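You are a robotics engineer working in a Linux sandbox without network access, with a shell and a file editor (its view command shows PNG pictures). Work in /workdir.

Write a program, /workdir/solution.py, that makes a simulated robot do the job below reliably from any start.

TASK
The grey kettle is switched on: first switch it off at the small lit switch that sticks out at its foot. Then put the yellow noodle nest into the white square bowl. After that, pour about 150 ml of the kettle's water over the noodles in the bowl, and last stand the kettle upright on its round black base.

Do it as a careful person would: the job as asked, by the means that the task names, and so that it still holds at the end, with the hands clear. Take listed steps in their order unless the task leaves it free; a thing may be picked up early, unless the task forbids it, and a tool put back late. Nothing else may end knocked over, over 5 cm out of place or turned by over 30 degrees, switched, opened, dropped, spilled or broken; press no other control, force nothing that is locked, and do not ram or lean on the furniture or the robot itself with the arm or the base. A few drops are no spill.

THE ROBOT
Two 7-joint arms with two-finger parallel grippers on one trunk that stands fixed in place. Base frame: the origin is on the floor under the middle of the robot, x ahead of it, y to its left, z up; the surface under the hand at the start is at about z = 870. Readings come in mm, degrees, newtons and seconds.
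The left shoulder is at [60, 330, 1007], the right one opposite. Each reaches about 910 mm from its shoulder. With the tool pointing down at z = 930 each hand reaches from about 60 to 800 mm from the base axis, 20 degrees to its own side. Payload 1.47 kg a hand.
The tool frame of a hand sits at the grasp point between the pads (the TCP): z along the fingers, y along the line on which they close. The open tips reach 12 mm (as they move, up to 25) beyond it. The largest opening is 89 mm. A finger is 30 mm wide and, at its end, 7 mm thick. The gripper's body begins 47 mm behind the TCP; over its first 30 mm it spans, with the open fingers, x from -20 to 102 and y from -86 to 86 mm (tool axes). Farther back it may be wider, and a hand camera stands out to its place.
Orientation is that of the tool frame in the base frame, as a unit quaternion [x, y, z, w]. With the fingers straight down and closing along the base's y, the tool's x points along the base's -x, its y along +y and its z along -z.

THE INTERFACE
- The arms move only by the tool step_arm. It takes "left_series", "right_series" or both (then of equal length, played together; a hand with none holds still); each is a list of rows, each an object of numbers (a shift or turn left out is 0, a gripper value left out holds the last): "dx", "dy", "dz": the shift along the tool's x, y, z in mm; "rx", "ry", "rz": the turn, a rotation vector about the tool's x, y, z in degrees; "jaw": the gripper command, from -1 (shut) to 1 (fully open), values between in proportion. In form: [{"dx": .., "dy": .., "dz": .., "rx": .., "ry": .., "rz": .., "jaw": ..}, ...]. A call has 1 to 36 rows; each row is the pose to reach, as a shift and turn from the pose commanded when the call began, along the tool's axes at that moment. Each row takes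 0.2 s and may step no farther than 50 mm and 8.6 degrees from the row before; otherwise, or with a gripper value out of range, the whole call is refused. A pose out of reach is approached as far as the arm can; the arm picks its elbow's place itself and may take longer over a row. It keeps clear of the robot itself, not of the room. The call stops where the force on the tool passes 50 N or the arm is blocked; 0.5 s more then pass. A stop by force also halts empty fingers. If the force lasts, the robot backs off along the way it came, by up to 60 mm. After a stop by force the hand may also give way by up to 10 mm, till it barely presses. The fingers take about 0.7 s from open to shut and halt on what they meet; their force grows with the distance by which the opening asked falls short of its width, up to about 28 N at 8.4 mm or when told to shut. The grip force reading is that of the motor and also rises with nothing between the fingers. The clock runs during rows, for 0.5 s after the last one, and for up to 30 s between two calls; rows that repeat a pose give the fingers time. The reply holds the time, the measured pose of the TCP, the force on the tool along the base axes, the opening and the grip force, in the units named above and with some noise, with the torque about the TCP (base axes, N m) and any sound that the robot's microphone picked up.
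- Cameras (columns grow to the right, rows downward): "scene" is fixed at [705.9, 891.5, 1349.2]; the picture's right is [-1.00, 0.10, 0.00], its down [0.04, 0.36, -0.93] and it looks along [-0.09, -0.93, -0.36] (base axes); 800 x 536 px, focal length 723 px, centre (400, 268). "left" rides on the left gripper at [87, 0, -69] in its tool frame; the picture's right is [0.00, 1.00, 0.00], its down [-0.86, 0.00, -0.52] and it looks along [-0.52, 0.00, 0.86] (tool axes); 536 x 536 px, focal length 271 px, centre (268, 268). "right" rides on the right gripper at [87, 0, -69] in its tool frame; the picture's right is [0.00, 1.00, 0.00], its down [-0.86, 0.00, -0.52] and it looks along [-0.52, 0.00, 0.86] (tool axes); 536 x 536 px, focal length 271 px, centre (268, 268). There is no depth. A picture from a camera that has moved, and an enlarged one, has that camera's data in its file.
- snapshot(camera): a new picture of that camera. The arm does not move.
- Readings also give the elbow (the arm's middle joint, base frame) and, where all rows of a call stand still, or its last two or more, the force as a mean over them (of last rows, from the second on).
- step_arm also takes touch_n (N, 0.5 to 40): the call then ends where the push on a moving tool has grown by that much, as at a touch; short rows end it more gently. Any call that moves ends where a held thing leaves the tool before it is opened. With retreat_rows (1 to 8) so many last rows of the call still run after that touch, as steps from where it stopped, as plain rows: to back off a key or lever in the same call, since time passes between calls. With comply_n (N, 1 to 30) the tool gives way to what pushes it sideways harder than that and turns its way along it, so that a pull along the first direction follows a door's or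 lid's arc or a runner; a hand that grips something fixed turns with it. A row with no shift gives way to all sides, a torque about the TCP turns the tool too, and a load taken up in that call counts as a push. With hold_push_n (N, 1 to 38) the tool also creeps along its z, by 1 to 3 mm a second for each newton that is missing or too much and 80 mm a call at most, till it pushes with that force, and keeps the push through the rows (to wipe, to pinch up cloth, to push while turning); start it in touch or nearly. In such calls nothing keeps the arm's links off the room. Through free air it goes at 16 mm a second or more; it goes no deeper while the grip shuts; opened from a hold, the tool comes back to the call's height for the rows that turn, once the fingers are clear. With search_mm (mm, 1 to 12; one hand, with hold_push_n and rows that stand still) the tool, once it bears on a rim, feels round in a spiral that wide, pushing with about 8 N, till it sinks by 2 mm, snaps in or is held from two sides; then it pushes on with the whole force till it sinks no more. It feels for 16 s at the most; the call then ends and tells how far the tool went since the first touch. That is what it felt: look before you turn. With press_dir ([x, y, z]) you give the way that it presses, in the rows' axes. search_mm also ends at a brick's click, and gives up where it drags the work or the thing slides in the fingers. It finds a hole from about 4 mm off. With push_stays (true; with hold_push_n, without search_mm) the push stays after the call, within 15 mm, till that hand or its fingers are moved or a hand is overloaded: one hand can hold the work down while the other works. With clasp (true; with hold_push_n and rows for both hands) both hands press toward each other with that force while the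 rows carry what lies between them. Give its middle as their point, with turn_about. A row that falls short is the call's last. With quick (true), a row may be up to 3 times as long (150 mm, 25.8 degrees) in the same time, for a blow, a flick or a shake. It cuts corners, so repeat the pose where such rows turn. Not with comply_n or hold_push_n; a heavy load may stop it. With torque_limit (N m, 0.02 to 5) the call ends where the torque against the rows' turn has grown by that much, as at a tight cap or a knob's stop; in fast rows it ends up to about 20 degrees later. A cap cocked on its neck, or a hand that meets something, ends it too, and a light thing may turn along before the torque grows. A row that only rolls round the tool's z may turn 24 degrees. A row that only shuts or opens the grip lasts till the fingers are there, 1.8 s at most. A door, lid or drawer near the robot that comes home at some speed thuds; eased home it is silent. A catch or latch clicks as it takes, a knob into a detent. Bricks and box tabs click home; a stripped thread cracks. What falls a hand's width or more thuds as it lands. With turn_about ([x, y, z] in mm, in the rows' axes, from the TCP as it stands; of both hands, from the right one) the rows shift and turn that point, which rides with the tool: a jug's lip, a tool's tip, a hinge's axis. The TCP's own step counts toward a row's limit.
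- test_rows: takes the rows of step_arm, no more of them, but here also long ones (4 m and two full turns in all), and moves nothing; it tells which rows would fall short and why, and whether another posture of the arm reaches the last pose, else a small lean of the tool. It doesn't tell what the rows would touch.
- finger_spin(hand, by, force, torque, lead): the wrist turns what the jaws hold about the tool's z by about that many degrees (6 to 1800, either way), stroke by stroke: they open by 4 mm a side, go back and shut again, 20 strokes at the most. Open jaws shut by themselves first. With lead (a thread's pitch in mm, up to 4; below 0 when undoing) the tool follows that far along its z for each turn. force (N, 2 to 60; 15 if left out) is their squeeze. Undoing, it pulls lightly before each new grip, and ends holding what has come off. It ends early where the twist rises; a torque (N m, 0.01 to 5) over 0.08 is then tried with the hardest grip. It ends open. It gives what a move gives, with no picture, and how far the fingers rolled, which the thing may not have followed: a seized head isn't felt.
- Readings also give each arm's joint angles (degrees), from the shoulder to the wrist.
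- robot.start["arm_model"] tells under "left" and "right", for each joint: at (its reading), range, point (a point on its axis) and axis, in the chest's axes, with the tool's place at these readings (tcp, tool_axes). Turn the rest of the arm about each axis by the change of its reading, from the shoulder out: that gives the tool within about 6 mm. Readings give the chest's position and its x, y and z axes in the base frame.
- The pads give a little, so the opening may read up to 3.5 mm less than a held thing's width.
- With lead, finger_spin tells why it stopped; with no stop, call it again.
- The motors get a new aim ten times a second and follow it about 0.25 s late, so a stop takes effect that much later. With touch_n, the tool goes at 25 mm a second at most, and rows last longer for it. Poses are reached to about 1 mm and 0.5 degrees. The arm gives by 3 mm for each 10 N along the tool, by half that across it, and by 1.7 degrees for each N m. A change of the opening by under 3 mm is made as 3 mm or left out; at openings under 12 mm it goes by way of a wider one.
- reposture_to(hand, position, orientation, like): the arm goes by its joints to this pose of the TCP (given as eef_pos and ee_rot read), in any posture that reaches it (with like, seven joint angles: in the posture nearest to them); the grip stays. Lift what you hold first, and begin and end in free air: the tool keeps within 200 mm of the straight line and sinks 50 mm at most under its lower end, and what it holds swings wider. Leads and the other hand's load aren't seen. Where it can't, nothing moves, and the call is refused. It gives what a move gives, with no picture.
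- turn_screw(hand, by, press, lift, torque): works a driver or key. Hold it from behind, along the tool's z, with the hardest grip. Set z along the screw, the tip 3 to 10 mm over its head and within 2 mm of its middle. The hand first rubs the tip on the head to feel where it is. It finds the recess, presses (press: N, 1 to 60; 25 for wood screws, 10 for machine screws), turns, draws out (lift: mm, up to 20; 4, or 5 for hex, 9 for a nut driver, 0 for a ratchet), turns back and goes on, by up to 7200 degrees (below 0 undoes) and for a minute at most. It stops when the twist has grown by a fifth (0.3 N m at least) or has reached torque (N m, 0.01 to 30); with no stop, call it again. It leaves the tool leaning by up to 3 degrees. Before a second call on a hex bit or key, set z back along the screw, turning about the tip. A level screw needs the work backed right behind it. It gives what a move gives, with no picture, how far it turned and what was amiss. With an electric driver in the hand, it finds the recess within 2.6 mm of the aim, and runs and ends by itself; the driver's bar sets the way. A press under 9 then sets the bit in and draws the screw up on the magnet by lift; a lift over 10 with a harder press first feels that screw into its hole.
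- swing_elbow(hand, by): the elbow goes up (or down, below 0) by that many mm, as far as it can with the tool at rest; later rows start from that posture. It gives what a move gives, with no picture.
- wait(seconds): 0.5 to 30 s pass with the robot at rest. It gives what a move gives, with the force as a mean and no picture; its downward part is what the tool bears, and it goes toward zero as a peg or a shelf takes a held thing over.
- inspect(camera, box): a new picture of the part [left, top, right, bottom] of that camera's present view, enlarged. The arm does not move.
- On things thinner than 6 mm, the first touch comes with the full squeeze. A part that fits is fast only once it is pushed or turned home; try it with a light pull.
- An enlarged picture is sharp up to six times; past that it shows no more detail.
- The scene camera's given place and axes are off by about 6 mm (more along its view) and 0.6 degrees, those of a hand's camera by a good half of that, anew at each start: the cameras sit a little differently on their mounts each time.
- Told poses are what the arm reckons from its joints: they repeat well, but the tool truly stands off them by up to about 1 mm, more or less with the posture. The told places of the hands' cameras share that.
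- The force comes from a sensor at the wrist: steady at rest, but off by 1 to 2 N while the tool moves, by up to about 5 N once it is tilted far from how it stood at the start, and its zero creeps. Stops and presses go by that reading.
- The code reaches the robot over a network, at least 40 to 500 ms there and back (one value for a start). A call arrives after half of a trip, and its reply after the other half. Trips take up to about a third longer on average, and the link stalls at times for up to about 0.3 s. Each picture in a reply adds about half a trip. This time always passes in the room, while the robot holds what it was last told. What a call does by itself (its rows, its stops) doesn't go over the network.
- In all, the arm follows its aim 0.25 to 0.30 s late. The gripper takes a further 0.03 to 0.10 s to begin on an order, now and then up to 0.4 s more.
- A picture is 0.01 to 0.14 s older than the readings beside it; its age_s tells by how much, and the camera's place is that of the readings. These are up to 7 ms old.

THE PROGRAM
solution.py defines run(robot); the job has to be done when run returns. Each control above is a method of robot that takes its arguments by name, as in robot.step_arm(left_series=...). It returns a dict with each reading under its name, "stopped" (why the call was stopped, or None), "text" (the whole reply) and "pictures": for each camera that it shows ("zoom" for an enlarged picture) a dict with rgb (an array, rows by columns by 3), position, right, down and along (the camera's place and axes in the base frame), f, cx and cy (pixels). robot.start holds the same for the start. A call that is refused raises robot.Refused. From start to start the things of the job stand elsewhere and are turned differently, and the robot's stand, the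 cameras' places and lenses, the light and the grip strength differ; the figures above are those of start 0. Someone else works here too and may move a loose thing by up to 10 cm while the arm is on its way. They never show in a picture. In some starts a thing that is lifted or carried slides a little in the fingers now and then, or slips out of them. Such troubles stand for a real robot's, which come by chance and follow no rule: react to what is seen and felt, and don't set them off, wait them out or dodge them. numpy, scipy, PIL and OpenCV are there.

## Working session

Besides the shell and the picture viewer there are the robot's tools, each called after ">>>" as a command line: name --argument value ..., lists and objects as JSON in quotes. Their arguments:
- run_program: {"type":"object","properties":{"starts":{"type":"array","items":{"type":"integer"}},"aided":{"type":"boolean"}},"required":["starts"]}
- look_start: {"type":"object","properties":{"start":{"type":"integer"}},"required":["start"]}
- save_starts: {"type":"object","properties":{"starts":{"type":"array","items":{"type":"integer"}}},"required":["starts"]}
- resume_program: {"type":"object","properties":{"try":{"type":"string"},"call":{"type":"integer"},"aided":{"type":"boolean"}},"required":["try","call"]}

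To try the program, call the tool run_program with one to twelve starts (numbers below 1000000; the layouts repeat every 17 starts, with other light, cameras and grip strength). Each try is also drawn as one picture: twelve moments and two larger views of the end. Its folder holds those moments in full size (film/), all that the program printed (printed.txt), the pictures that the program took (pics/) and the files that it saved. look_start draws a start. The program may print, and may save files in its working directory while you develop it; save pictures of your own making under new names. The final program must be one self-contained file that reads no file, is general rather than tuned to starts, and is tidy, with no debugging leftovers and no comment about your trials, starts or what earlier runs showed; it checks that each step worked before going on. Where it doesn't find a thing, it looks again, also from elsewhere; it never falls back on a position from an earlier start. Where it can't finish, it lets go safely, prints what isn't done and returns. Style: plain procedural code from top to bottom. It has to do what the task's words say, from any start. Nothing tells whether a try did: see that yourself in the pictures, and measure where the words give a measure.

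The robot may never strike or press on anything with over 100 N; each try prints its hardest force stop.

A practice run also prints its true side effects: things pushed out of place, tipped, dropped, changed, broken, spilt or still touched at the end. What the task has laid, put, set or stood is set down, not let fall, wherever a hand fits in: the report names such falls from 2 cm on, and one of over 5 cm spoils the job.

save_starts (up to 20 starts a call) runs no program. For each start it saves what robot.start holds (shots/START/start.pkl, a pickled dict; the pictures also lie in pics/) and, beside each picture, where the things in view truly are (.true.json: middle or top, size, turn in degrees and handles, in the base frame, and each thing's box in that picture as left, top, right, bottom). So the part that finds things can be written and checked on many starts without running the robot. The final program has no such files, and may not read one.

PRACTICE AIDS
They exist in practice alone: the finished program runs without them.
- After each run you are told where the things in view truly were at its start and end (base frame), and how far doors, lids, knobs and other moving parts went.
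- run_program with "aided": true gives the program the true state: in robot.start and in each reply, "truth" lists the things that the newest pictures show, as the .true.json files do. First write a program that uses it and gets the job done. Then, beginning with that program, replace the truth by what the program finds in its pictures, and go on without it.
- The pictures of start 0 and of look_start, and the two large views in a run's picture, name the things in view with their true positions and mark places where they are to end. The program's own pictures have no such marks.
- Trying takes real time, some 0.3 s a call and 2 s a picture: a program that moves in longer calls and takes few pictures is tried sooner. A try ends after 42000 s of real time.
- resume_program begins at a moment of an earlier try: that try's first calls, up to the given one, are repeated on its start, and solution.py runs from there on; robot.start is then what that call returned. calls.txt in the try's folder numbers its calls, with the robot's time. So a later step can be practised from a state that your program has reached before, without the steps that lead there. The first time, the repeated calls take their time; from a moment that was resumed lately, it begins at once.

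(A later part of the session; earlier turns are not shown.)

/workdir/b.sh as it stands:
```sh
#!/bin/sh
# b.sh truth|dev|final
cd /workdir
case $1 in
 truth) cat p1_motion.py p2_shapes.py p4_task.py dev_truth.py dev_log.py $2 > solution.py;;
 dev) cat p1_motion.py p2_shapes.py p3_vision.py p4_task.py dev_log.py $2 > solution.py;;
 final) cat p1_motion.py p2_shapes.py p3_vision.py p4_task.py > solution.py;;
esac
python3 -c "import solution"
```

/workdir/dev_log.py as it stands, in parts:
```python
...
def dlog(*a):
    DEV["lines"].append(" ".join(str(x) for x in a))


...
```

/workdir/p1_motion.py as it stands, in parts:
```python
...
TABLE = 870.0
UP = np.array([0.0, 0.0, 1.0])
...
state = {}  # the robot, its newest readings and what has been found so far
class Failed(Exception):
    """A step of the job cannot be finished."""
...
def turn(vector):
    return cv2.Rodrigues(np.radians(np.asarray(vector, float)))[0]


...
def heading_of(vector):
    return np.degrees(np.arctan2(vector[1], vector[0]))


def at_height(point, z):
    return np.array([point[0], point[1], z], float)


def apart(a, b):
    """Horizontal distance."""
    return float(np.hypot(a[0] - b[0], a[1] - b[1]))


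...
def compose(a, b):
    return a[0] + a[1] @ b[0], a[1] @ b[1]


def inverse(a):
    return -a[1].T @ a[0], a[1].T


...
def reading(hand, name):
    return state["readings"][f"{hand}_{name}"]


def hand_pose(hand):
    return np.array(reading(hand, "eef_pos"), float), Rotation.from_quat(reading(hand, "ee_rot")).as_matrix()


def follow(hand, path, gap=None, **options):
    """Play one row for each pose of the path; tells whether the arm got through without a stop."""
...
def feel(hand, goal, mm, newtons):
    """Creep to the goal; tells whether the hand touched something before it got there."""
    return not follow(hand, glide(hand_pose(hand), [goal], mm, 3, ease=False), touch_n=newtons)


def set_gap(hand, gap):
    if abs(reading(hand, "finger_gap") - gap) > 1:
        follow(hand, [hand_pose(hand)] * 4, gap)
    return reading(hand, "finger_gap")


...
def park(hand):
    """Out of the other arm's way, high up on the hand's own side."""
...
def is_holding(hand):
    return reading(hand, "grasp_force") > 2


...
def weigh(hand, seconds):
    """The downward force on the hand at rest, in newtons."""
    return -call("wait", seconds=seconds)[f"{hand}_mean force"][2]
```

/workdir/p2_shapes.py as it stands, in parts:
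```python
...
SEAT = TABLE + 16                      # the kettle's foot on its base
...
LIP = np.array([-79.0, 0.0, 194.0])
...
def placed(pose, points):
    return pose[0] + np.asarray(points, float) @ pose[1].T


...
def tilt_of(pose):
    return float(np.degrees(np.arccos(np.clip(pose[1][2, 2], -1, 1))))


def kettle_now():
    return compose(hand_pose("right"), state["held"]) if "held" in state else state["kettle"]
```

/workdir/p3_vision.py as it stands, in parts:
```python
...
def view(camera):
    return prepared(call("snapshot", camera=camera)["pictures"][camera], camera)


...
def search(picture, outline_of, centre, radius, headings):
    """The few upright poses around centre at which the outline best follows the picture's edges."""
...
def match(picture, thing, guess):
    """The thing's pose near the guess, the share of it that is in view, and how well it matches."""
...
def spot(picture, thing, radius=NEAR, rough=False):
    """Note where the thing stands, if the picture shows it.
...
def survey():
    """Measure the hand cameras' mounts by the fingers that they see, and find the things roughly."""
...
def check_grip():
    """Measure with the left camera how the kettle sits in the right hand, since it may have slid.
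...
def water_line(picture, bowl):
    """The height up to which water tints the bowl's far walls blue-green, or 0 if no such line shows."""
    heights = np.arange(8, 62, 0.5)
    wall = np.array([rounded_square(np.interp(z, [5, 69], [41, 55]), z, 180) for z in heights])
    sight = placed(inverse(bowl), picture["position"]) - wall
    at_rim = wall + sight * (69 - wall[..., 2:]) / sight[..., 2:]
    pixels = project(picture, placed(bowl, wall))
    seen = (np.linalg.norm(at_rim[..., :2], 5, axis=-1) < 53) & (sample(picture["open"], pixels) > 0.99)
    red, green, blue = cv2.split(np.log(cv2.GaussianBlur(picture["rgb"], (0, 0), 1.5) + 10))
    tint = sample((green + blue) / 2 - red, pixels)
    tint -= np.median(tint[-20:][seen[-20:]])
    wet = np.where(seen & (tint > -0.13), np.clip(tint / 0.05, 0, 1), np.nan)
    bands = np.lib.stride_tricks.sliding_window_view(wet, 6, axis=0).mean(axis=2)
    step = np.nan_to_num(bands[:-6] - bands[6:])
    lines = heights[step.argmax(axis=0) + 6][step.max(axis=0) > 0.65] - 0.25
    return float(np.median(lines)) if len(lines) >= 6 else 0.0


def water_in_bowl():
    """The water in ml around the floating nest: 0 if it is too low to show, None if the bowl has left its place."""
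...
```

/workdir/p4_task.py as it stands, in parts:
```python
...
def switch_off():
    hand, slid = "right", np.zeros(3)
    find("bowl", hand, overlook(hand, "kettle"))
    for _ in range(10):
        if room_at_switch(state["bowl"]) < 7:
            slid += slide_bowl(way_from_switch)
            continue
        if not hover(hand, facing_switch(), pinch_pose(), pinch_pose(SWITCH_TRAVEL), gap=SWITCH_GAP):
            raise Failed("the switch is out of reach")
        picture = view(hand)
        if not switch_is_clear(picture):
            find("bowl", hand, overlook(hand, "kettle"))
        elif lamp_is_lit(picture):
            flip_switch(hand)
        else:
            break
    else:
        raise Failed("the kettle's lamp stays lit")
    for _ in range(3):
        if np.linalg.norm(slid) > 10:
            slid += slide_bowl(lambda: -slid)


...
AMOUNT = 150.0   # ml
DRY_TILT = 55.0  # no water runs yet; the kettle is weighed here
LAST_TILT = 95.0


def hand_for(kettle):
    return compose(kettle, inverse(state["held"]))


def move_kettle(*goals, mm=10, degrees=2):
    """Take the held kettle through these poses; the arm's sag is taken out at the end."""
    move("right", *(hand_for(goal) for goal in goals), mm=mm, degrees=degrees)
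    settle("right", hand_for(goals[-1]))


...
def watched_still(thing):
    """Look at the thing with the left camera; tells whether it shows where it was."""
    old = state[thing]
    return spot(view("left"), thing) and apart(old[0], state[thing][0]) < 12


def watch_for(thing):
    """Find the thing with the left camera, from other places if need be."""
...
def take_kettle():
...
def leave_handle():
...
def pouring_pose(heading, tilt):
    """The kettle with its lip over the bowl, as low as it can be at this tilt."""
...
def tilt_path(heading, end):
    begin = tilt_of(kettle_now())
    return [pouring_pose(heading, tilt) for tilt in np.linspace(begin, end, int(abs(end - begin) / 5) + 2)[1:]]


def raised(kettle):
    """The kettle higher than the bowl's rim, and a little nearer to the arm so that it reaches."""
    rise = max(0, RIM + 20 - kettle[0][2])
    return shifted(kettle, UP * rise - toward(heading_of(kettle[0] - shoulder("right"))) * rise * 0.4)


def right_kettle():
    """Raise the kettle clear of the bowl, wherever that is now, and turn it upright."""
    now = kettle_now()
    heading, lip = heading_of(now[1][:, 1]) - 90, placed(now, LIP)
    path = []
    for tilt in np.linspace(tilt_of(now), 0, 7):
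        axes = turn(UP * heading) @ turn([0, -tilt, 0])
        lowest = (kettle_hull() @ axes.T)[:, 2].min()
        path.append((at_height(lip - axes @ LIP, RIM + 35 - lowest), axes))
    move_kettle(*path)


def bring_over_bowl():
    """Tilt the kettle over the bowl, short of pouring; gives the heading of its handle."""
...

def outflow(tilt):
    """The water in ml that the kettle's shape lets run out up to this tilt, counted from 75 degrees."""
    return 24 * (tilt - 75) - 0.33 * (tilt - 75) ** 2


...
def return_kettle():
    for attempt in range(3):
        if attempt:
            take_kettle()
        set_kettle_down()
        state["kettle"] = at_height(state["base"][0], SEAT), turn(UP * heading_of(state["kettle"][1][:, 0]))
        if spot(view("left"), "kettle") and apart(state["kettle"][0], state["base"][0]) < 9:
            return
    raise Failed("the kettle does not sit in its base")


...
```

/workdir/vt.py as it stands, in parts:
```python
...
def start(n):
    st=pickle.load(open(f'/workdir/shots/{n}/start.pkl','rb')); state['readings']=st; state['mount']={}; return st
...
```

```bash
cd /workdir && python3 - <<'EOF'
def sub(path, pairs):
    s=open(path).read()
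    for a,b in pairs:
        assert s.count(a)==1,(path,a,s.count(a))
        s=s.replace(a,b)
    open(path,'w').write(s)
sub('p3_vision.py',[
('''    wet = np.where(seen & (tint > -0.13), np.clip(tint / 0.05, 0, 1), np.nan)
    bands = np.lib.stride_tricks.sliding_window_view(wet, 6, axis=0).mean(axis=2)
    step = np.nan_to_num(bands[:-6] - bands[6:])
    lines = heights[step.argmax(axis=0) + 6][step.max(axis=0) > 0.65] - 0.25
    return float(np.median(lines)) if len(lines) >= 6 else 0.0
''','''    tint = np.where(seen & (tint > -0.15), np.clip(tint, -0.04, 0.08), np.nan)
    bands = np.lib.stride_tricks.sliding_window_view(tint, 6, axis=0).mean(axis=2)
    step = np.nan_to_num((bands[:-6] - bands[6:]) * (bands[:-6] > 0.015))
    lines = heights[step.argmax(axis=0) + 6][step.max(axis=0) > 0.035]
    return float(np.median(lines)) if len(lines) >= 5 else 0.0
''')])
s=open('p4_task.py').read()
a=s.index('def outflow(tilt):')
s=s[:a]+'''def tilt_on(heading, tilt):
    """Tilt in shrinking steps till the bowl holds nearly enough; gives the last tilt, or None if the bowl has left."""
    full, water = weigh("right", 1), 0.0
    while water < AMOUNT - STILL_RUNNING:
        step = np.clip((AMOUNT - water) / ML_PER_DEGREE / 2, 0.7, 3)
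        if tilt + step > LAST_TILT:
            raise Failed("the kettle gives too little water")
        if not follow("right", [hand_for(pouring_pose(heading, tilt + step * share)) for share in (0.35, 0.7, 1)]):
            raise Failed("the arm was stopped while it poured")
        tilt += step
        seen = water_in_bowl()
        if seen is None:
            return None
        water = max(water, seen)
    return tilt


def pour():
    heading = bring_over_bowl()
    tilt_on(heading, DRY_TILT)
    move_kettle(*tilt_path(heading, DRY_TILT), degrees=3)
    check_grip()
    move_kettle(*tilt_path(heading, 0))
    water_in_bowl()


def over_base(height):
    return at_height(state["base"][0], SEAT + height), turn(UP * heading_of(state["kettle"][1][:, 0]))


def line_up_kettle():
    """Bring the kettle just over its base, upright and centred."""
    watch_for("base")
    move_kettle(raised(over_base(28)))
    for height in (28, 14, 14, 14, 14):
        check_grip()
        if not watched_still("base"):
            move_kettle(raised(kettle_now()))
            watch_for("base")
            move_kettle(raised(over_base(28)))
        miss = compose(inverse(over_base(14)), kettle_now())
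        if np.linalg.norm(miss[0]) < 3 and tilt_of(miss) < 2:
            return
        move_kettle(over_base(height), mm=5)


def release_kettle():
    """Lower the kettle till the base bears it, and let go."""
    feel("right", hand_for(over_base(-12)), 2, 9)
    leave_handle()


def return_kettle():
    for attempt in range(3):
        if attempt:
            take_kettle()
        line_up_kettle()
        release_kettle()
        state["kettle"] = over_base(0)
        if spot(view("left"), "kettle") and apart(state["kettle"][0], state["base"][0]) < 9:
            return
    raise Failed("the kettle does not sit in its base")


# ---------------------------------------------------------------- the job

def attempt(step, *arguments):
    """Tells whether the step was finished."""
    try:
        step(*arguments)
    except (Failed, state["robot"].Refused) as trouble:
        print(f"Stopped: {trouble}.")
        return False
    return True


def put_kettle_back():
    """Stand a kettle that is still in the hand where its base was last seen."""
    if tilt_of(kettle_now()) > 10:
        right_kettle()
    if apart(kettle_now()[0], state["base"][0]) > 10:
        move_kettle(raised(kettle_now()), raised(over_base(28)), over_base(14))
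    release_kettle()


def clear_hand(hand):
    """Set down what the hand still holds, and take the hand out of the way."""
    if hand == "right" and "held" in state:
        put_kettle_back()
    elif is_holding(hand):
        feel(hand, (at_height(hand_pose(hand)[0], TABLE + 28), hand_pose(hand)[1]), 5, 3)
        set_gap(hand, reading(hand, "finger_gap") + 8)
    park(hand)


def run(robot):
    state.update(robot=robot, readings=robot.start, model=robot.start["arm_model"],
                 chest=np.array(robot.start["chest position"]), mount={})
    survey()
    undone = []
    for name, step in (("switch the kettle off", switch_off), ("put the nest into the bowl", nest_into_bowl),
                       ("lift the kettle", take_kettle), ("pour the water", pour)):
        if undone or not attempt(step):
            undone.append(name)
    if "held" in state and not (attempt(right_kettle) and attempt(return_kettle)):
        undone.append("make sure that the kettle stands on its base")
    for hand in ("right", "left"):
        if not attempt(clear_hand, hand):
            undone.append(f"clear the {hand} hand")
    print(f"Not done: {', '.join(undone)}." if undone else "Done.")
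'''
s=s.replace('''LAST_TILT = 95.0
''','''LAST_TILT = 95.0
ML_PER_DEGREE = 22.0
STILL_RUNNING = 35.0
''')
s=s.replace('''    now = kettle_now()
    heading, lip = heading_of(now[1][:, 1]) - 90, placed(now, LIP)
    path = []
''','''    now = kettle_now()
    if tilt_of(now) < 10:
        return
    heading, lip = heading_of(now[1][:, 1]) - 90, placed(now, LIP)
    path = []
''')
s=s.replace('''    if tilt_of(kettle_now()) > 10:
        right_kettle()
    if apart''','''    right_kettle()
    if apart''')
s=s.replace('''    for attempt in range(3):
        if attempt:
            take_kettle()
''','''    for _ in range(3):
        if "held" not in state:
            take_kettle()
''')
open('p4_task.py','w').write(s)
EOF
cat > x_dry.py <<'EOF'


def tilt_on(heading, tilt):
    dlog("WATER", water_in_bowl())
    return tilt
EOF
./b.sh dev x_dry.py
cat > summ2.py <<'EOF'
import sys,glob,re
for d in sorted(glob.glob(f'runs/{sys.argv[1]}_start*'),key=lambda d:int(d.split('start')[1])):
    try: L=open(d+'/dev.txt').read().split('\n')
    except FileNotFoundError: print(d,'no log'); continue
    T=[l for l in L if re.match(r'\s*\d+\s+[\d.]+ \[',l)]
    odd=[l for l in L if re.search('REFUSED|blocked|out of reach|passed its limit|left the tool|leaves',l)]
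    flip=[l.split()[1] for l in T if 'click' in l]
    nest=[l for l in T if 'feel<grip_nest' in l]
    lift=[l for l in T if 'weigh<take_kettle' in l]
    print(d[5:],'t',T[-1].split()[1],'calls',T[-1].split()[0],'click',flip,'nest',[re.search(r' ([lr]) p=',l)[1] for l in nest],'lift',[(re.search(r'p=\[(.*?)\]',l)[1].split()[2],re.search(r'F=\[(.*?)\]',l)[1].split()[2],re.search(r'q=(\S+)',l)[1]) for l in lift],open(d+'/printed.txt').read().strip().replace('\n',' | ')[-200:])
    for l in odd[:4]: print('      ',re.sub(r' (T|F)=\[.*?\]| q=\S+| slip=\S*.*?\]\[.*?\]','',l)[:230])
EOF
python3 summ2.py 022 | cut -c1-250 | head -30
```

```text
022_start17 t 334.2 calls 180 click ['29.2'] nest ['l'] lift [('1016.4', '-11.8', '12,57,1,44,-21,33,23')] cpu 21.3
        58 122.0 [152] follow<settle<move_kettle r p=[ 903.7 -177.2 1016.2] gap=23.2/28 stops so far: 1 stopped in row 4 (right hand): the arm was blocked; the commanded pose is now the measured one
022_start18 t 240.3 calls 164 click ['26.2'] nest ['l'] lift [('1017.6', '-12.9', '12,57,0,44,-22,34,25')] cpu 19.0
        54  93.3 [121] follow<settle<move_kettle r p=[ 902.9 -177.5 1018.6] gap=23.2/28 stops so far: 1 stopped in row 4 (right hand): the arm was blocked; the commanded pose is now the measured one
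022_start19 t 180.2 calls 121 click ['44.3'] nest ['r', 'r', 'r', 'r', 'r', 'r'] lift [] Stopped: the nest could not be brought into the bowl. Not done: put the nest into the bowl, lift the kettle, pour the water, stand the kettle on its base. | cpu 
        41  78.6 [97] follow<move<hover r p=[ 344.3  249.2 1009.7] gap=82.4/0 right hand out of reach, approached as far as the arm can: row 1 (row 1: the arm would meet the other arm; sho
        43  79.7 [99] follow<move<reach_nest r p=[ 344.8  249.3 1008.1] gap=82.4/0 right hand out of reach, approached as far as the arm can: row 1 (row 1: the arm would meet the other arm; sho
        45  81.1 [102] follow<move<grip_nest r p=[ 344.8  249.4 1007. ] gap=82.4/0 right hand out of reach, approached as far as the arm can: row 2 (row 2: the arm would meet the other arm; sho
        46  83.1 [104] follow<feel<grip_nest r p=[345.  249.9 996.5] gap=82.4/0 right hand out of reach, approached as far as the arm can: row 3 (row 3: the arm would meet the other arm; sho
022_start21 t 261.6 calls 167 click ['27.4'] nest ['l'] lift [('1046.4', '-11.7', '15,44,4,62,-37,31,41')] cpu 22.1
022_start22 t 270.0 calls 187 click ['47.1'] nest ['l'] lift [('1041.4', '-13.1', '15,44,2,64,-33,29,38')] cpu 20.9
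022_start23 t 293.6 calls 154 click ['27.1'] nest ['r'] lift [('1041.2', '-12.9', '4,38,5,75,-30,20,28')] cpu 22.4
022_start24 t 341.7 calls 212 click ['22.5'] nest ['r', 'r', 'r'] lift [('1046.4', '-12.8', '3,42,14,66,-42,29,38')] cpu 35.6
        34  66.8 [91] follow<move<travel r p=[ 390.4  215.6 1064.5] gap=60.8/6 stops so far: 1 stopped in row 4 (right hand): the arm was blocked (hand on the other arm); the commanded pose is now the meas
        52 102.7 [135] swing<travel<hover r p=[ 398.   206.9 1088.5] gap=60.8/6 stops so far: 2, the hardest at 62 N stopped (left hand): the force on the tool passed its limit at 62 N (the readings are from after the stop) (ha
        54 106.2 [140] follow<feel<bring_nest r p=[418.7 266.2 994.2] gap=60.8/6 right hand out of reach, approached as far as the arm can: row 4 (row 4: the arm would meet the other arm; sho stops so far: 2, the hardest at 62 N
        69 131.1 [170] follow<move<travel r p=[ 415.5  279.3 1033.3] gap=61.2/7 right hand out of reach, approached as far as the arm can: row 1 (row 1: the arm is stretched; short by 13.0 m stops so far: 2, the hardest at 62 N
022_start27 t 335.1 calls 207 click ['47.1'] nest ['r', 'r', 'r'] lift [('1047.3', '-13.6', '15,44,3,62,-34,29,38')] cpu 31.4
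        55 107.5 [138] follow<move<travel r p=[ 340.4   53.5 1110.3] gap=58.4/0 heard: thud stopped in row 4 (right hand): the held thing left the tool; the commanded pose is now the measured one
        69 127.3 [160] follow<move<travel r p=[ 335.3   43.  1109.5] gap=58.4/0 heard: thud stopped in row 4 (right hand): the held thing left the tool; the commanded pose is now the measured one
022_start31 t 424.2 calls 299 click ['23.1'] nest ['l', 'l', 'l'] lift [('1046.8', '-12.8', '15,44,2,62,-33,30,37')] cpu 57.9
022_start32 t 271.1 calls 168 click ['36.4'] nest ['r'] lift [('1047.9', '-12.6', '20,50,1,51,-33,36,40')] cpu 23.8
022_start33 t 278.7 calls 196 click ['33.8'] nest ['l'] lift [('1046.7', '-11.1', '10,40,4,68,-32,25,33')] cpu 28.9
022_start46 t 278.1 calls 194 click ['43.4'] nest ['r'] lift [('1043.2', '-12.3', '4,41,12,69,-43,27,40')] cpu 22.5
```

>>> run_program --starts '[34,35,36,39,41,44,47,48,49,50,55,59]' --aided true

```text
start 34: the program ran to its end; ended at 162 s after 93 calls; force stops 0; side effects: none; picture: runs/023_start34/film.png
truly, at the start (base frame, mm): kettle switch middle [814.0, -107.0, 899.0], turned to 14.0 degrees (shut 0.0, open 14.0); noodle nest middle [443.0, 294.0, 884.0], turned 33.0 degrees; square bowl middle [602.0, -63.0, 904.0], turned 5.0 degrees; kettle middle [910.0, -83.0, 984.0], turned -90.0 degrees; kitchen scale tare button middle [534.0, 105.0, 889.0], slid to -0.0 (shut 0.0, open 2.0); dish cloth middle [383.0, -294.0, 885.0], its own corners [[451.0, -181.0, 871.0], [454.0, -330.0, 874.0], [345.0, -387.0, 872.0], [234.0, -252.0, 866.0]], 40% lying open; kitchen scale middle [620.0, 160.0, 879.0], turned -90.0 degrees
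truly, at the end (base frame, mm): kettle switch middle [815.0, -110.0, 908.0], turned to 0.0 degrees (shut 0.0, open 14.0); noodle nest middle [600.0, -62.0, 889.0], turned -7.0 degrees; square bowl middle [603.0, -63.0, 904.0], turned 4.0 degrees; kettle middle [911.0, -84.0, 984.0], turned -89.0 degrees; dish cloth middle [383.0, -294.0, 885.0], its own corners [[451.0, -181.0, 871.0], [454.0, -330.0, 874.0], [345.0, -387.0, 872.0], [234.0, -252.0, 866.0]], 40% lying open; tongs middle [625.0, 464.0, 885.0], turned -90.0 degrees
truly, parts that move: kettle switch turns from 0 (shut) to 14 (open) degrees: 14 at the start, 0 to 14 on the way, 0 at the end; kitchen scale tare button slides from 0 (shut) to 2 (open) mm: -0 at the start, -0 to -0 on the way, -0 at the end; kettle lid turns from 0 (shut) to 82 (open) degrees: -0 at the start, -0 to -0 on the way, -0 at the end; water valve turns from 0 (shut) to 90 (open) degrees: 90 at the start, 90 to 90 on the way, 90 at the end
Done.
cpu 13.8

start 35: the program ran to its end; ended at 162 s after 91 calls; force stops 0; side effects: none; picture: runs/023_start35/film.png
truly, at the start (base frame, mm): kettle switch middle [814.0, -107.0, 899.0], turned to 14.0 degrees (shut 0.0, open 14.0); noodle nest middle [334.0, 357.0, 884.0], turned -137.0 degrees; square bowl middle [613.0, -20.0, 904.0], turned 168.0 degrees; kettle middle [910.0, -83.0, 984.0], turned -90.0 degrees; dish cloth middle [383.0, -294.0, 885.0], its own corners [[451.0, -181.0, 871.0], [454.0, -330.0, 874.0], [345.0, -387.0, 872.0], [234.0, -252.0, 866.0]], 40% lying open; kitchen scale tare button middle [534.0, 105.0, 889.0], slid to -0.0 (shut 0.0, open 2.0); kitchen scale middle [620.0, 160.0, 879.0], turned -90.0 degrees
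truly, at the end (base frame, mm): kettle switch middle [811.0, -107.0, 908.0], turned to 0.0 degrees (shut 0.0, open 14.0); noodle nest middle [611.0, -16.0, 889.0], turned 159.0 degrees; square bowl middle [613.0, -20.0, 904.0], turned 168.0 degrees; kettle middle [907.0, -82.0, 984.0], turned -89.0 degrees; measuring jug middle [400.0, 635.0, 942.0], turned -90.0 degrees; dish cloth middle [383.0, -294.0, 885.0], its own corners [[451.0, -181.0, 871.0], [454.0, -330.0, 874.0], [345.0, -387.0, 872.0], [234.0, -252.0, 866.0]], 40% lying open; tongs middle [625.0, 464.0, 885.0], turned -90.0 degrees; tumbler middle [380.0, 850.0, 916.0], turned -90.0 degrees
truly, parts that move: kettle switch turns from 0 (shut) to 14 (open) degrees: 14 at the start, 0 to 14 on the way, 0 at the end; kitchen scale tare button slides from 0 (shut) to 2 (open) mm: -0 at the start, -0 to -0 on the way, -0 at the end; kettle lid turns from 0 (shut) to 82 (open) degrees: -0 at the start, -0 to -0 on the way, -0 at the end; dial turns from 0 (shut) to 355 (open) degrees: 0 at the start, 0 to 0 on the way, 0 at the end; water valve turns from 0 (shut) to 90 (open) degrees: 90 at the start, 90 to 90 on the way, 90 at the end
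Done.
cpu 11.6

start 36: the program ran to its end; ended at 211 s after 115 calls; force stops 0; side effects: none; picture: runs/023_start36/film.png
truly, at the start (base frame, mm): kettle switch middle [764.0, -57.0, 899.0], turned to 14.0 degrees (shut 0.0, open 14.0); noodle nest middle [344.0, 252.0, 884.0], turned -33.0 degrees; square bowl middle [606.0, -128.0, 904.0], turned 115.0 degrees; kettle middle [860.0, -33.0, 984.0], turned -90.0 degrees; kitchen scale tare button middle [484.0, 155.0, 889.0], slid to -0.0 (shut 0.0, open 2.0); kitchen scale middle [570.0, 210.0, 879.0], turned -90.0 degrees; dish cloth middle [333.0, -244.0, 885.0], its own corners [[401.0, -131.0, 871.0], [404.0, -280.0, 874.0], [295.0, -337.0, 872.0], [184.0, -202.0, 866.0]], 40% lying open
truly, at the end (base frame, mm): kettle switch middle [767.0, -60.0, 908.0], turned to 0.0 degrees (shut 0.0, open 14.0); noodle nest middle [605.0, -131.0, 889.0], turned -42.0 degrees; square bowl middle [606.0, -131.0, 904.0], turned 111.0 degrees; kettle middle [863.0, -36.0, 984.0], turned -90.0 degrees; measuring jug middle [350.0, 685.0, 942.0], turned -90.0 degrees; tongs middle [575.0, 514.0, 885.0], turned -90.0 degrees; dish cloth middle [333.0, -244.0, 885.0], its own corners [[401.0, -131.0, 871.0], [404.0, -280.0, 874.0], [295.0, -337.0, 872.0], [184.0, -202.0, 866.0]], 40% lying open
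truly, parts that move: kettle switch turns from 0 (shut) to 14 (open) degrees: 14 at the start, 0 to 14 on the way, 0 at the end; kitchen scale tare button slides from 0 (shut) to 2 (open) mm: -0 at the start, -0 to -0 on the way, -0 at the end; kettle lid turns from 0 (shut) to 82 (open) degrees: -0 at the start, -0 to -0 on the way, -0 at the end; water valve turns from 0 (shut) to 90 (open) degrees: 90 at the start, 90 to 90 on the way, 90 at the end
Done.
cpu 14.5

start 39: the program ran to its end; ended at 208 s after 114 calls; force stops 0; side effects: none; picture: runs/023_start39/film.png
truly, at the start (base frame, mm): kettle switch middle [764.0, -57.0, 899.0], turned to 14.0 degrees (shut 0.0, open 14.0); noodle nest middle [474.0, 370.0, 884.0], turned -163.0 degrees; square bowl middle [590.0, -140.0, 904.0], turned -139.0 degrees; kettle middle [860.0, -34.0, 984.0], turned -90.0 degrees; kitchen scale tare button middle [484.0, 155.0, 889.0], slid to -0.0 (shut 0.0, open 2.0); dish cloth middle [332.0, -244.0, 885.0], its own corners [[401.0, -131.0, 871.0], [404.0, -280.0, 874.0], [295.0, -337.0, 872.0], [184.0, -202.0, 866.0]], 40% lying open; kitchen scale middle [570.0, 210.0, 879.0], turned -90.0 degrees
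truly, at the end (base frame, mm): kettle switch middle [766.0, -59.0, 908.0], turned to 0.0 degrees (shut 0.0, open 14.0); noodle nest middle [588.0, -138.0, 889.0], turned 176.0 degrees; square bowl middle [590.0, -138.0, 904.0], turned -148.0 degrees; kettle middle [863.0, -34.0, 984.0], turned -90.0 degrees; tongs middle [575.0, 514.0, 885.0], turned -90.0 degrees; dish cloth middle [332.0, -244.0, 885.0], its own corners [[401.0, -131.0, 871.0], [404.0, -280.0, 874.0], [295.0, -337.0, 872.0], [184.0, -202.0, 866.0]], 40% lying open
truly, parts that move: kettle switch turns from 0 (shut) to 14 (open) degrees: 14 at the start, 0 to 14 on the way, 0 at the end; kitchen scale tare button slides from 0 (shut) to 2 (open) mm: -0 at the start, -0 to -0 on the way, -0 at the end; kettle lid turns from 0 (shut) to 82 (open) degrees: -0 at the start, -0 to -0 on the way, -0 at the end; water valve turns from 0 (shut) to 90 (open) degrees: 90 at the start, 90 to 90 on the way, 90 at the end
Done.
cpu 15.1

start 41: the program ran to its end; ended at 187 s after 91 calls; force stops 0; side effects: none; picture: runs/023_start41/film.png
truly, at the start (base frame, mm): kettle switch middle [764.0, -107.0, 899.0], turned to 14.0 degrees (shut 0.0, open 14.0); noodle nest middle [385.0, 218.0, 884.0], turned 113.0 degrees; square bowl middle [555.0, -163.0, 904.0], turned -116.0 degrees; kettle middle [860.0, -84.0, 984.0], turned -90.0 degrees; dish cloth middle [332.0, -294.0, 885.0], its own corners [[401.0, -181.0, 871.0], [404.0, -330.0, 874.0], [295.0, -387.0, 872.0], [184.0, -252.0, 866.0]], 40% lying open; kitchen scale tare button middle [484.0, 105.0, 889.0], slid to -0.0 (shut 0.0, open 2.0)
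truly, at the end (base frame, mm): kettle switch middle [764.0, -106.0, 908.0], turned to 0.0 degrees (shut 0.0, open 14.0); noodle nest middle [553.0, -161.0, 889.0], turned 62.0 degrees; square bowl middle [554.0, -162.0, 904.0], turned -116.0 degrees; kettle middle [862.0, -85.0, 984.0], turned -92.0 degrees; measuring jug middle [350.0, 635.0, 942.0], turned -90.0 degrees; dish cloth middle [332.0, -294.0, 885.0], its own corners [[401.0, -181.0, 871.0], [404.0, -330.0, 874.0], [295.0, -387.0, 872.0], [184.0, -252.0, 866.0]], 40% lying open; tongs middle [575.0, 464.0, 885.0], turned -90.0 degrees; tumbler middle [330.0, 850.0, 916.0], turned -90.0 degrees; used plate middle [562.0, 780.0, 881.0], turned -90.0 degrees
truly, parts that move: kettle switch turns from 0 (shut) to 14 (open) degrees: 14 at the start, 0 to 14 on the way, 0 at the end; kitchen scale tare button slides from 0 (shut) to 2 (open) mm: -0 at the start, -0 to -0 on the way, -0 at the end; kettle lid turns from 0 (shut) to 82 (open) degrees: -0 at the start, -0 to -0 on the way, -0 at the end; water valve turns from 0 (shut) to 90 (open) degrees: 90 at the start, 90 to 90 on the way, 90 at the end
Done.
cpu 14.1

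start 44: the program ran to its end; ended at 234 s after 112 calls; force stops 0; side effects: none; picture: runs/023_start44/film.png
truly, at the start (base frame, mm): kettle switch middle [764.0, -57.0, 899.0], turned to 14.0 degrees (shut 0.0, open 14.0); noodle nest middle [348.0, 64.0, 884.0], turned 148.0 degrees; square bowl middle [644.0, -59.0, 904.0], turned -62.0 degrees; kettle middle [860.0, -33.0, 984.0], turned -90.0 degrees; kitchen scale tare button middle [484.0, 155.0, 889.0], slid to -0.0 (shut 0.0, open 2.0); dish cloth middle [333.0, -244.0, 885.0], its own corners [[401.0, -131.0, 871.0], [404.0, -280.0, 874.0], [295.0, -337.0, 872.0], [184.0, -202.0, 866.0]], 40% lying open; kitchen scale middle [570.0, 210.0, 879.0], turned -90.0 degrees
truly, at the end (base frame, mm): kettle switch middle [767.0, -58.0, 908.0], turned to 0.0 degrees (shut 0.0, open 14.0); noodle nest middle [645.0, -54.0, 889.0], turned 77.0 degrees; square bowl middle [649.0, -55.0, 904.0], turned -63.0 degrees; kettle middle [863.0, -33.0, 984.0], turned -90.0 degrees; measuring jug middle [350.0, 685.0, 942.0], turned -90.0 degrees; tongs middle [575.0, 514.0, 885.0], turned -90.0 degrees; dish cloth middle [333.0, -244.0, 885.0], its own corners [[401.0, -131.0, 871.0], [404.0, -280.0, 874.0], [295.0, -337.0, 872.0], [184.0, -202.0, 866.0]], 40% lying open
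truly, parts that move: kettle switch turns from 0 (shut) to 14 (open) degrees: 14 at the start, 0 to 14 on the way, 0 at the end; kitchen scale tare button slides from 0 (shut) to 2 (open) mm: -0 at the start, -0 to -0 on the way, -0 at the end; kettle lid turns from 0 (shut) to 82 (open) degrees: -0 at the start, -0 to -0 on the way, -0 at the end; dial turns from 0 (shut) to 355 (open) degrees: 0 at the start, 0 to 0 on the way, 0 at the end; water valve turns from 0 (shut) to 90 (open) degrees: 90 at the start, 90 to 90 on the way, 90 at the end
Done.
cpu 17.7

start 47: the program ran to its end; ended at 152 s after 90 calls; force stops 0; side effects: none; picture: runs/023_start47/film.png
truly, at the start (base frame, mm): kettle switch middle [764.0, -57.0, 899.0], turned to 14.0 degrees (shut 0.0, open 14.0); noodle nest middle [328.0, 94.0, 884.0], turned 80.0 degrees; square bowl middle [586.0, -6.0, 904.0], turned -34.0 degrees; kettle middle [860.0, -33.0, 984.0], turned -90.0 degrees; dish cloth middle [333.0, -244.0, 885.0], its own corners [[401.0, -131.0, 871.0], [404.0, -280.0, 874.0], [295.0, -337.0, 872.0], [184.0, -202.0, 866.0]], 40% lying open; kitchen scale tare button middle [484.0, 155.0, 889.0], slid to -0.0 (shut 0.0, open 2.0); kitchen scale middle [570.0, 210.0, 879.0], turned -90.0 degrees
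truly, at the end (base frame, mm): kettle switch middle [767.0, -59.0, 908.0], turned to 0.0 degrees (shut 0.0, open 14.0); noodle nest middle [582.0, -8.0, 889.0], turned 128.0 degrees; square bowl middle [586.0, -6.0, 904.0], turned -34.0 degrees; kettle middle [862.0, -33.0, 984.0], turned -89.0 degrees; measuring jug middle [350.0, 685.0, 942.0], turned -90.0 degrees; tongs middle [575.0, 514.0, 885.0], turned -90.0 degrees; dish cloth middle [333.0, -244.0, 885.0], its own corners [[401.0, -131.0, 871.0], [404.0, -280.0, 874.0], [295.0, -337.0, 872.0], [184.0, -202.0, 866.0]], 40% lying open
truly, parts that move: kettle switch turns from 0 (shut) to 14 (open) degrees: 14 at the start, 0 to 14 on the way, 0 at the end; kitchen scale tare button slides from 0 (shut) to 2 (open) mm: -0 at the start, -0 to -0 on the way, -0 at the end; kettle lid turns from 0 (shut) to 82 (open) degrees: -0 at the start, -0 to -0 on the way, -0 at the end; dial turns from 0 (shut) to 355 (open) degrees: 0 at the start, 0 to 0 on the way, 0 at the end; water valve turns from 0 (shut) to 90 (open) degrees: 90 at the start, 90 to 90 on the way, 90 at the end
Done.
cpu 11.8

start 48: the program ran to its end; ended at 161 s after 93 calls; force stops 0; side effects: none; picture: runs/023_start48/film.png
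truly, at the start (base frame, mm): kettle switch middle [764.0, -57.0, 899.0], turned to 14.0 degrees (shut 0.0, open 14.0); noodle nest middle [341.0, 151.0, 884.0], turned 164.0 degrees; square bowl middle [539.0, 48.0, 904.0], turned -90.0 degrees; kettle middle [860.0, -34.0, 984.0], turned -90.0 degrees; dish cloth middle [332.0, -244.0, 885.0], its own corners [[401.0, -131.0, 871.0], [404.0, -280.0, 874.0], [295.0, -337.0, 872.0], [184.0, -202.0, 866.0]], 40% lying open; kitchen scale tare button middle [484.0, 155.0, 889.0], slid to -0.0 (shut 0.0, open 2.0); kitchen scale middle [570.0, 210.0, 879.0], turned -90.0 degrees
truly, at the end (base frame, mm): kettle switch middle [767.0, -63.0, 908.0], turned to 0.0 degrees (shut 0.0, open 14.0); noodle nest middle [535.0, 48.0, 889.0], turned 152.0 degrees; square bowl middle [539.0, 47.0, 904.0], turned -90.0 degrees; kettle middle [862.0, -36.0, 984.0], turned -88.0 degrees; measuring jug middle [350.0, 685.0, 942.0], turned -90.0 degrees; tongs middle [575.0, 514.0, 885.0], turned -90.0 degrees; dish cloth middle [332.0, -244.0, 885.0], its own corners [[401.0, -131.0, 871.0], [404.0, -280.0, 874.0], [295.0, -337.0, 872.0], [184.0, -202.0, 866.0]], 40% lying open
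truly, parts that move: kettle switch turns from 0 (shut) to 14 (open) degrees: 14 at the start, 0 to 14 on the way, 0 at the end; kitchen scale tare button slides from 0 (shut) to 2 (open) mm: -0 at the start, -0 to -0 on the way, -0 at the end; kettle lid turns from 0 (shut) to 82 (open) degrees: -0 at the start, -0 to -0 on the way, -0 at the end; dial turns from 0 (shut) to 355 (open) degrees: 0 at the start, 0 to 0 on the way, 0 at the end; water valve turns from 0 (shut) to 90 (open) degrees: 90 at the start, 90 to 90 on the way, 90 at the end
Done.
cpu 12.2

start 49: the program ran to its end; ended at 172 s after 102 calls; force stops 0; side effects: none; picture: runs/023_start49/film.png
truly, at the start (base frame, mm): kettle switch middle [764.0, -7.0, 899.0], turned to 14.0 degrees (shut 0.0, open 14.0); noodle nest middle [543.0, 104.0, 884.0], turned 139.0 degrees; square bowl middle [519.0, -151.0, 904.0], turned 12.0 degrees; kettle middle [860.0, 16.0, 984.0], turned -90.0 degrees; dish cloth middle [332.0, -194.0, 885.0], its own corners [[401.0, -81.0, 871.0], [404.0, -230.0, 874.0], [295.0, -287.0, 872.0], [184.0, -152.0, 866.0]], 40% lying open; kitchen scale tare button middle [484.0, 205.0, 889.0], slid to -0.0 (shut 0.0, open 2.0); kitchen scale middle [570.0, 260.0, 879.0], turned -90.0 degrees
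truly, at the end (base frame, mm): kettle switch middle [762.0, -9.0, 908.0], turned to 0.0 degrees (shut 0.0, open 14.0); noodle nest middle [516.0, -154.0, 889.0], turned 154.0 degrees; square bowl middle [519.0, -151.0, 904.0], turned 12.0 degrees; kettle middle [858.0, 17.0, 984.0], turned -89.0 degrees; measuring jug middle [350.0, 735.0, 942.0], turned -90.0 degrees; tongs middle [575.0, 564.0, 885.0], turned -90.0 degrees; dish cloth middle [332.0, -194.0, 885.0], its own corners [[401.0, -81.0, 871.0], [404.0, -230.0, 874.0], [295.0, -287.0, 872.0], [184.0, -152.0, 866.0]], 40% lying open; kitchen scale tare button middle [484.0, 205.0, 889.0], slid to -0.0 (shut 0.0, open 2.0)
truly, parts that move: kettle switch turns from 0 (shut) to 14 (open) degrees: 14 at the start, 0 to 14 on the way, 0 at the end; kitchen scale tare button slides from 0 (shut) to 2 (open) mm: -0 at the start, -0 to -0 on the way, -0 at the end; kettle lid turns from 0 (shut) to 82 (open) degrees: -0 at the start, -0 to -0 on the way, -0 at the end; water valve turns from 0 (shut) to 90 (open) degrees: 90 at the start, 90 to 90 on the way, 90 at the end
Done.
cpu 12.7

start 50: the program ran to its end; ended at 202 s after 94 calls; force stops 0; side effects: none; picture: runs/023_start50/film.png
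truly, at the start (base frame, mm): kettle switch middle [764.0, -107.0, 899.0], turned to 14.0 degrees (shut 0.0, open 14.0); noodle nest middle [274.0, 333.0, 884.0], turned 156.0 degrees; square bowl middle [528.0, -36.0, 904.0], turned 155.0 degrees; kettle middle [860.0, -84.0, 984.0], turned -90.0 degrees; kitchen scale tare button middle [484.0, 105.0, 889.0], slid to -0.0 (shut 0.0, open 2.0); kitchen scale middle [570.0, 160.0, 879.0], turned -90.0 degrees; dish cloth middle [332.0, -294.0, 885.0], its own corners [[401.0, -181.0, 871.0], [404.0, -330.0, 874.0], [295.0, -387.0, 872.0], [184.0, -252.0, 866.0]], 40% lying open
truly, at the end (base frame, mm): kettle switch middle [767.0, -112.0, 908.0], turned to 0.0 degrees (shut 0.0, open 14.0); noodle nest middle [526.0, -31.0, 889.0], turned 84.0 degrees; square bowl middle [528.0, -36.0, 904.0], turned 155.0 degrees; kettle middle [863.0, -87.0, 984.0], turned -90.0 degrees; measuring jug middle [350.0, 635.0, 942.0], turned -90.0 degrees; dish cloth middle [332.0, -294.0, 885.0], its own corners [[401.0, -181.0, 871.0], [404.0, -330.0, 874.0], [295.0, -387.0, 872.0], [184.0, -252.0, 866.0]], 40% lying open; tongs middle [575.0, 464.0, 885.0], turned -90.0 degrees; tumbler middle [330.0, 850.0, 916.0], turned -90.0 degrees; used plate middle [562.0, 780.0, 881.0], turned -90.0 degrees
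truly, parts that move: kettle switch turns from 0 (shut) to 14 (open) degrees: 14 at the start, 0 to 14 on the way, 0 at the end; kitchen scale tare button slides from 0 (shut) to 2 (open) mm: -0 at the start, -0 to -0 on the way, -0 at the end; kettle lid turns from 0 (shut) to 82 (open) degrees: -0 at the start, -0 to -0 on the way, -0 at the end; water valve turns from 0 (shut) to 90 (open) degrees: 90 at the start, 90 to 90 on the way, 90 at the end
Done.
cpu 12.1

start 55: the program ran to its end; ended at 176 s after 98 calls; force stops 0; side effects: none; picture: runs/023_start55/film.png
truly, at the start (base frame, mm): kettle switch middle [764.0, -57.0, 899.0], turned to 14.0 degrees (shut 0.0, open 14.0); noodle nest middle [231.0, 19.0, 884.0], turned -68.0 degrees; square bowl middle [545.0, -51.0, 904.0], turned -158.0 degrees; kettle middle [860.0, -34.0, 984.0], turned -90.0 degrees; dish cloth middle [332.0, -244.0, 885.0], its own corners [[401.0, -131.0, 871.0], [404.0, -280.0, 874.0], [295.0, -337.0, 872.0], [184.0, -202.0, 866.0]], 40% lying open; kitchen scale tare button middle [484.0, 155.0, 889.0], slid to -0.0 (shut 0.0, open 2.0); kitchen scale middle [570.0, 210.0, 879.0], turned -90.0 degrees
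truly, at the end (base frame, mm): kettle switch middle [763.0, -56.0, 908.0], turned to 0.0 degrees (shut 0.0, open 14.0); noodle nest middle [542.0, -50.0, 889.0], turned -30.0 degrees; square bowl middle [545.0, -51.0, 904.0], turned -158.0 degrees; kettle middle [861.0, -36.0, 984.0], turned -92.0 degrees; dish cloth middle [332.0, -244.0, 885.0], its own corners [[401.0, -131.0, 871.0], [404.0, -280.0, 874.0], [295.0, -337.0, 872.0], [184.0, -202.0, 866.0]], 40% lying open
truly, parts that move: kettle switch turns from 0 (shut) to 14 (open) degrees: 14 at the start, 0 to 14 on the way, 0 at the end; kitchen scale tare button slides from 0 (shut) to 2 (open) mm: -0 at the start, -0 to -0 on the way, -0 at the end; kettle lid turns from 0 (shut) to 82 (open) degrees: -0 at the start, -0 to -0 on the way, -0 at the end; water valve turns from 0 (shut) to 90 (open) degrees: 90 at the start, 90 to 90 on the way, 90 at the end
Done.
cpu 12.6

start 59: the program ran to its end; ended at 165 s after 96 calls; force stops 0; side effects: none; picture: runs/023_start59/film.png
truly, at the start (base frame, mm): kettle switch middle [764.0, -7.0, 899.0], turned to 14.0 degrees (shut 0.0, open 14.0); noodle nest middle [331.0, 110.0, 884.0], turned 107.0 degrees; square bowl middle [510.0, -173.0, 904.0], turned -132.0 degrees; kettle middle [860.0, 16.0, 984.0], turned -90.0 degrees; kitchen scale tare button middle [484.0, 205.0, 889.0], slid to -0.0 (shut 0.0, open 2.0); kitchen scale middle [570.0, 260.0, 879.0], turned -90.0 degrees; dish cloth middle [332.0, -194.0, 885.0], its own corners [[401.0, -81.0, 871.0], [404.0, -230.0, 874.0], [295.0, -287.0, 872.0], [184.0, -152.0, 866.0]], 40% lying open
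truly, at the end (base frame, mm): kettle switch middle [766.0, -9.0, 908.0], turned to 0.0 degrees (shut 0.0, open 14.0); noodle nest middle [505.0, -174.0, 889.0], turned 51.0 degrees; square bowl middle [510.0, -173.0, 904.0], turned -132.0 degrees; kettle middle [862.0, 16.0, 984.0], turned -89.0 degrees; measuring jug middle [350.0, 735.0, 942.0], turned -90.0 degrees; tongs middle [575.0, 564.0, 885.0], turned -90.0 degrees; dish cloth middle [332.0, -194.0, 885.0], its own corners [[401.0, -81.0, 871.0], [404.0, -230.0, 874.0], [295.0, -287.0, 872.0], [184.0, -152.0, 866.0]], 40% lying open; kitchen scale tare button middle [484.0, 205.0, 889.0], slid to -0.0 (shut 0.0, open 2.0)
truly, parts that move: kettle switch turns from 0 (shut) to 14 (open) degrees: 14 at the start, 0 to 14 on the way, 0 at the end; kitchen scale tare button slides from 0 (shut) to 2 (open) mm: -0 at the start, -0 to -0 on the way, -0 at the end; kettle lid turns from 0 (shut) to 82 (open) degrees: -0 at the start, -0 to -0 on the way, -0 at the end; water valve turns from 0 (shut) to 90 (open) degrees: 90 at the start, 90 to 90 on the way, 90 at the end
Done.
cpu 13.5
```

```bash
cd /workdir; python3 summ2.py 023 | cut -c1-220; python3 w12.py 023 | grep -v "False" | head -30; grep -h WATER runs/023*/dev.txt | tr '\n' ' '; grep -h "GRIP" runs/023*/dev.txt | sed 's/.*err//' | tr -d '[]' | awk '{for(i=1;i<=6;i++){v=$i<0?-$i:$i; if(v>m[i])m[i]=v}} END{for(i=1;i<=6;i++)printf "%s ",m[i]; print ""}'
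```

```text
023_start34 t 161.7 calls 93 click ['27.3'] nest ['l'] lift [('1040.6', '-13.4', '6,53,8,54,-46,18,40')] Done. | cpu 13.8
023_start35 t 161.8 calls 91 click ['22.4'] nest ['l'] lift [('1041.7', '-13.', '7,52,5,56,-46,18,44')] Done. | cpu 11.6
023_start36 t 210.6 calls 115 click ['44.7'] nest ['l'] lift [('1046.8', '-13.1', '15,44,2,62,-34,29,38')] Done. | cpu 14.5
023_start39 t 207.9 calls 114 click ['44.1'] nest ['l'] lift [('1040.7', '-12.7', '15,44,2,62,-34,29,38')] Done. | cpu 15.1
023_start41 t 186.5 calls 91 click ['23.8'] nest ['l'] lift [('1042.2', '-12.6', '10,42,4,66,-34,26,35')] Done. | cpu 14.1
023_start44 t 233.8 calls 112 click ['51.1'] nest ['r'] lift [('1040.9', '-15.4', '15,46,2,60,-33,30,37')] Done. | cpu 17.7
023_start47 t 151.8 calls 90 click ['23.8'] nest ['l'] lift [('1043.4', '-12.3', '12,44,4,64,-32,26,34')] Done. | cpu 11.8
023_start48 t 161.2 calls 93 click ['28.4'] nest ['l'] lift [('1041.5', '-12.9', '15,44,2,62,-33,29,38')] Done. | cpu 12.2
023_start49 t 171.5 calls 102 click ['32.4'] nest ['r'] lift [('1047.9', '-12.2', '19,46,1,60,-44,27,49')] Done. | cpu 12.7
023_start50 t 201.9 calls 94 click ['35.0'] nest ['l'] lift [('1041.7', '-12.5', '2,42,16,68,-43,27,37')] Done. | cpu 12.1
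023_start55 t 176.4 calls 98 click ['23.8'] nest ['l'] lift [('1048.1', '-10.9', '9,45,9,62,-32,26,29')] Done. | cpu 12.6
023_start59 t 165.2 calls 96 click ['34.1'] nest ['r'] lift [('1043.1', '-13.', '19,47,2,60,-44,28,49')] Done. | cpu 13.5
== kettle 108
scene 12 err [10.7 46.7] seen [1. 1. 1.] q [0.55 0.61 0.64]
stay 91 err [2.9 7.7] seen [0.46 0.51 0.75] q [0.53 0.57 0.66]
jump 5 err [4.5 6.8] seen [1. 1. 1.] q [0.64 0.66 0.69]
== bowl 157
scene 12 err [ 9.4 25.6] seen [1. 1. 1.] q [0.65 0.68 0.86]
stay 94 err [2.  9.5] seen [0.38 0.56 0.84] q [0.45 0.72 0.88]
jump 9 err [2.4 8.2] seen [0.56 0.91 1.  ] q [0.41 0.44 0.7 ]
    [ 0.   15.97  1.    0.81] (True, '59', "4 snapshot scene ['view', 'overlook']")
== nest 63
scene 12 err [12.  36.3] seen [1. 1. 1.] q [0.95 0.98 1.  ]
stay 32 err [3.4 8. ] seen [1. 1. 1.] q [0.93 0.97 1.  ]
jump 19 err [2.4 5.8] seen [1. 1. 1.] q [1. 1. 1.]
== base 50
scene 12 err [ 2.5 10.4] seen [1. 1. 1.] q [0.54 0.73 0.91]
stay 38 err [2.4 5.9] seen [0.49 0.5  0.51] q [0.71 0.75 0.86]
WATER 0.0 WATER 0.0 WATER 0.0 WATER 0.0 WATER 0.0 WATER 0.0 WATER 0.0 WATER 0.0 WATER 0.0 WATER 0.0 WATER 0.0 WATER 0.0 4.6 6.4 10.5 1.8 2.4 8.9 
```

```bash
cd /workdir && grep "GRIP" runs/023*/dev.txt | awk -F'err' '{split($2,a,/[][ ]+/); m=0; for(i=2;i<=7;i++){v=a[i]<0?-a[i]:a[i]; if(i<=4&&v>6||i>4&&v>2.2)m=1} if(m)print $1, $2}' | cut -c6-; grep "SPOT bowl True" runs/023*/dev.txt | awk '{for(i=1;i<=NF;i++) if($i ~ /\*$/){split($i,a,"/"); q=a[2]+0; if(q>b)b=q} if(b<0.62)print; b=0}' | cut -c6-200
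```

```text
023_start36/dev.txt:      GRIP change [  0.4   2.6 -11.1] [ 1.  -0.   0.6]   [ 1.5  6.4 -5.9] [ 1.3 -0.3  1.2]
023_start47/dev.txt:      GRIP change [  7.9 -16.4 -14.3] [-3.  -4.2  3. ]   [ 0.5 -0.7 -0.7] [-0.4 -2.4 -0.5]
023_start47/dev.txt:      GRIP change [ 0.3 -7.5 -0.1] [-2.8 -0.   0.5]   [ 0.2  1.2 -0.6] [-1.6 -2.1 -2.8]
023_start47/dev.txt:      GRIP change [  1.9   1.3 -13. ] [0.2 0.  0.4]   [  1.5   4.4 -10.5] [ 0.4 -0.6 -1.2]
023_start49/dev.txt:      GRIP change [  0.8   0.1 -11. ] [0.8 0.  0.9]   [-0.4 -0.8 -9.5] [ 0.1 -0.5  0.4]
023_start55/dev.txt:      GRIP change [ 3.5 -4.1 -7.8] [-1.  -3.   2.5]   [-3.6 -1.9  0.2] [-0.1  0.1  5.9]
023_start55/dev.txt:      GRIP change [ 5.7 -1.7 -8.6] [-0.8 -2.5 -0.3]   [-3.2  1.2 -2.4] [-0.3 -0.1  4. ]
023_start55/dev.txt:      GRIP change [-11.6   2.6  10.3] [0.9 5.5 0.3]   [-0.6  2.5 -3.4] [ 0.3 -0.3  4.7]
023_start55/dev.txt:      GRIP change [ 0.3 -0.4 -0.9] [-0.2  0.   0.7]   [-0.   2.1 -5.3] [ 0.  -0.4  5.2]
023_start55/dev.txt:      GRIP change [ 9.4 -5.6 -4.9] [ 0.2 -4.8  4.2]   [-2.7 -1.6  0.5] [ 0.2 -0.5  8.6]
023_start55/dev.txt:      GRIP change [ 2.6  3.  -2.7] [ 0.3 -0.7 -1.2]   [-4.6 -2.3  1.5] [0.6 0.2 8.7]
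023_start55/dev.txt:      GRIP change [0.9 0.6 0. ] [-0.  -0.3 -0.1]   [-3.8 -2.6  1. ] [ 0.2 -0.   8.9]
023_start44/dev.txt:      SPOT bowl True [650. -60.] err [ 5.8 -0.8  0.3] 1.00/0.49* 1.00/0.51* 0.72/0.33 1.00/0.34
023_start44/dev.txt:      SPOT bowl True [649. -60.] err [ 5.5 -0.7  0.4] 0.81/0.52* 0.80/0.47* 0.29/0.00 0.46/0.38
023_start44/dev.txt:      SPOT bowl True [591. -36.] err [ 4.9 -0.8 -0. ] 1.00/0.33* 1.00/0.41* 0.59/0.00 0.61/0.00
023_start44/dev.txt:      SPOT bowl True [587. -31.] err [0.9 4.  0.2] 1.00/0.35* 1.00/0.45* 1.00/0.34 1.00/0.38
023_start44/dev.txt:      SPOT bowl True [586. -31.] err [0.4 3.8 0.1] 0.81/0.52* 0.81/0.55* 0.51/0.22 0.46/0.41
023_start44/dev.txt:      SPOT bowl True [646. -51.] err [0.4 3.5 0.3] 1.00/0.44* 1.00/0.45* 1.00/0.33 0.70/0.29
023_start44/dev.txt:      SPOT bowl True [654. -56.] err [ 5.2 -0.9  0.4] 1.00/0.55* 1.00/0.53* 1.00/0.35 1.00/0.38
023_start48/dev.txt:      SPOT bowl True [542.  48.] err [ 2.7 -0.4  0.1] 1.00/0.57* 1.00/0.56* 1.00/0.34 1.00/0.30
```

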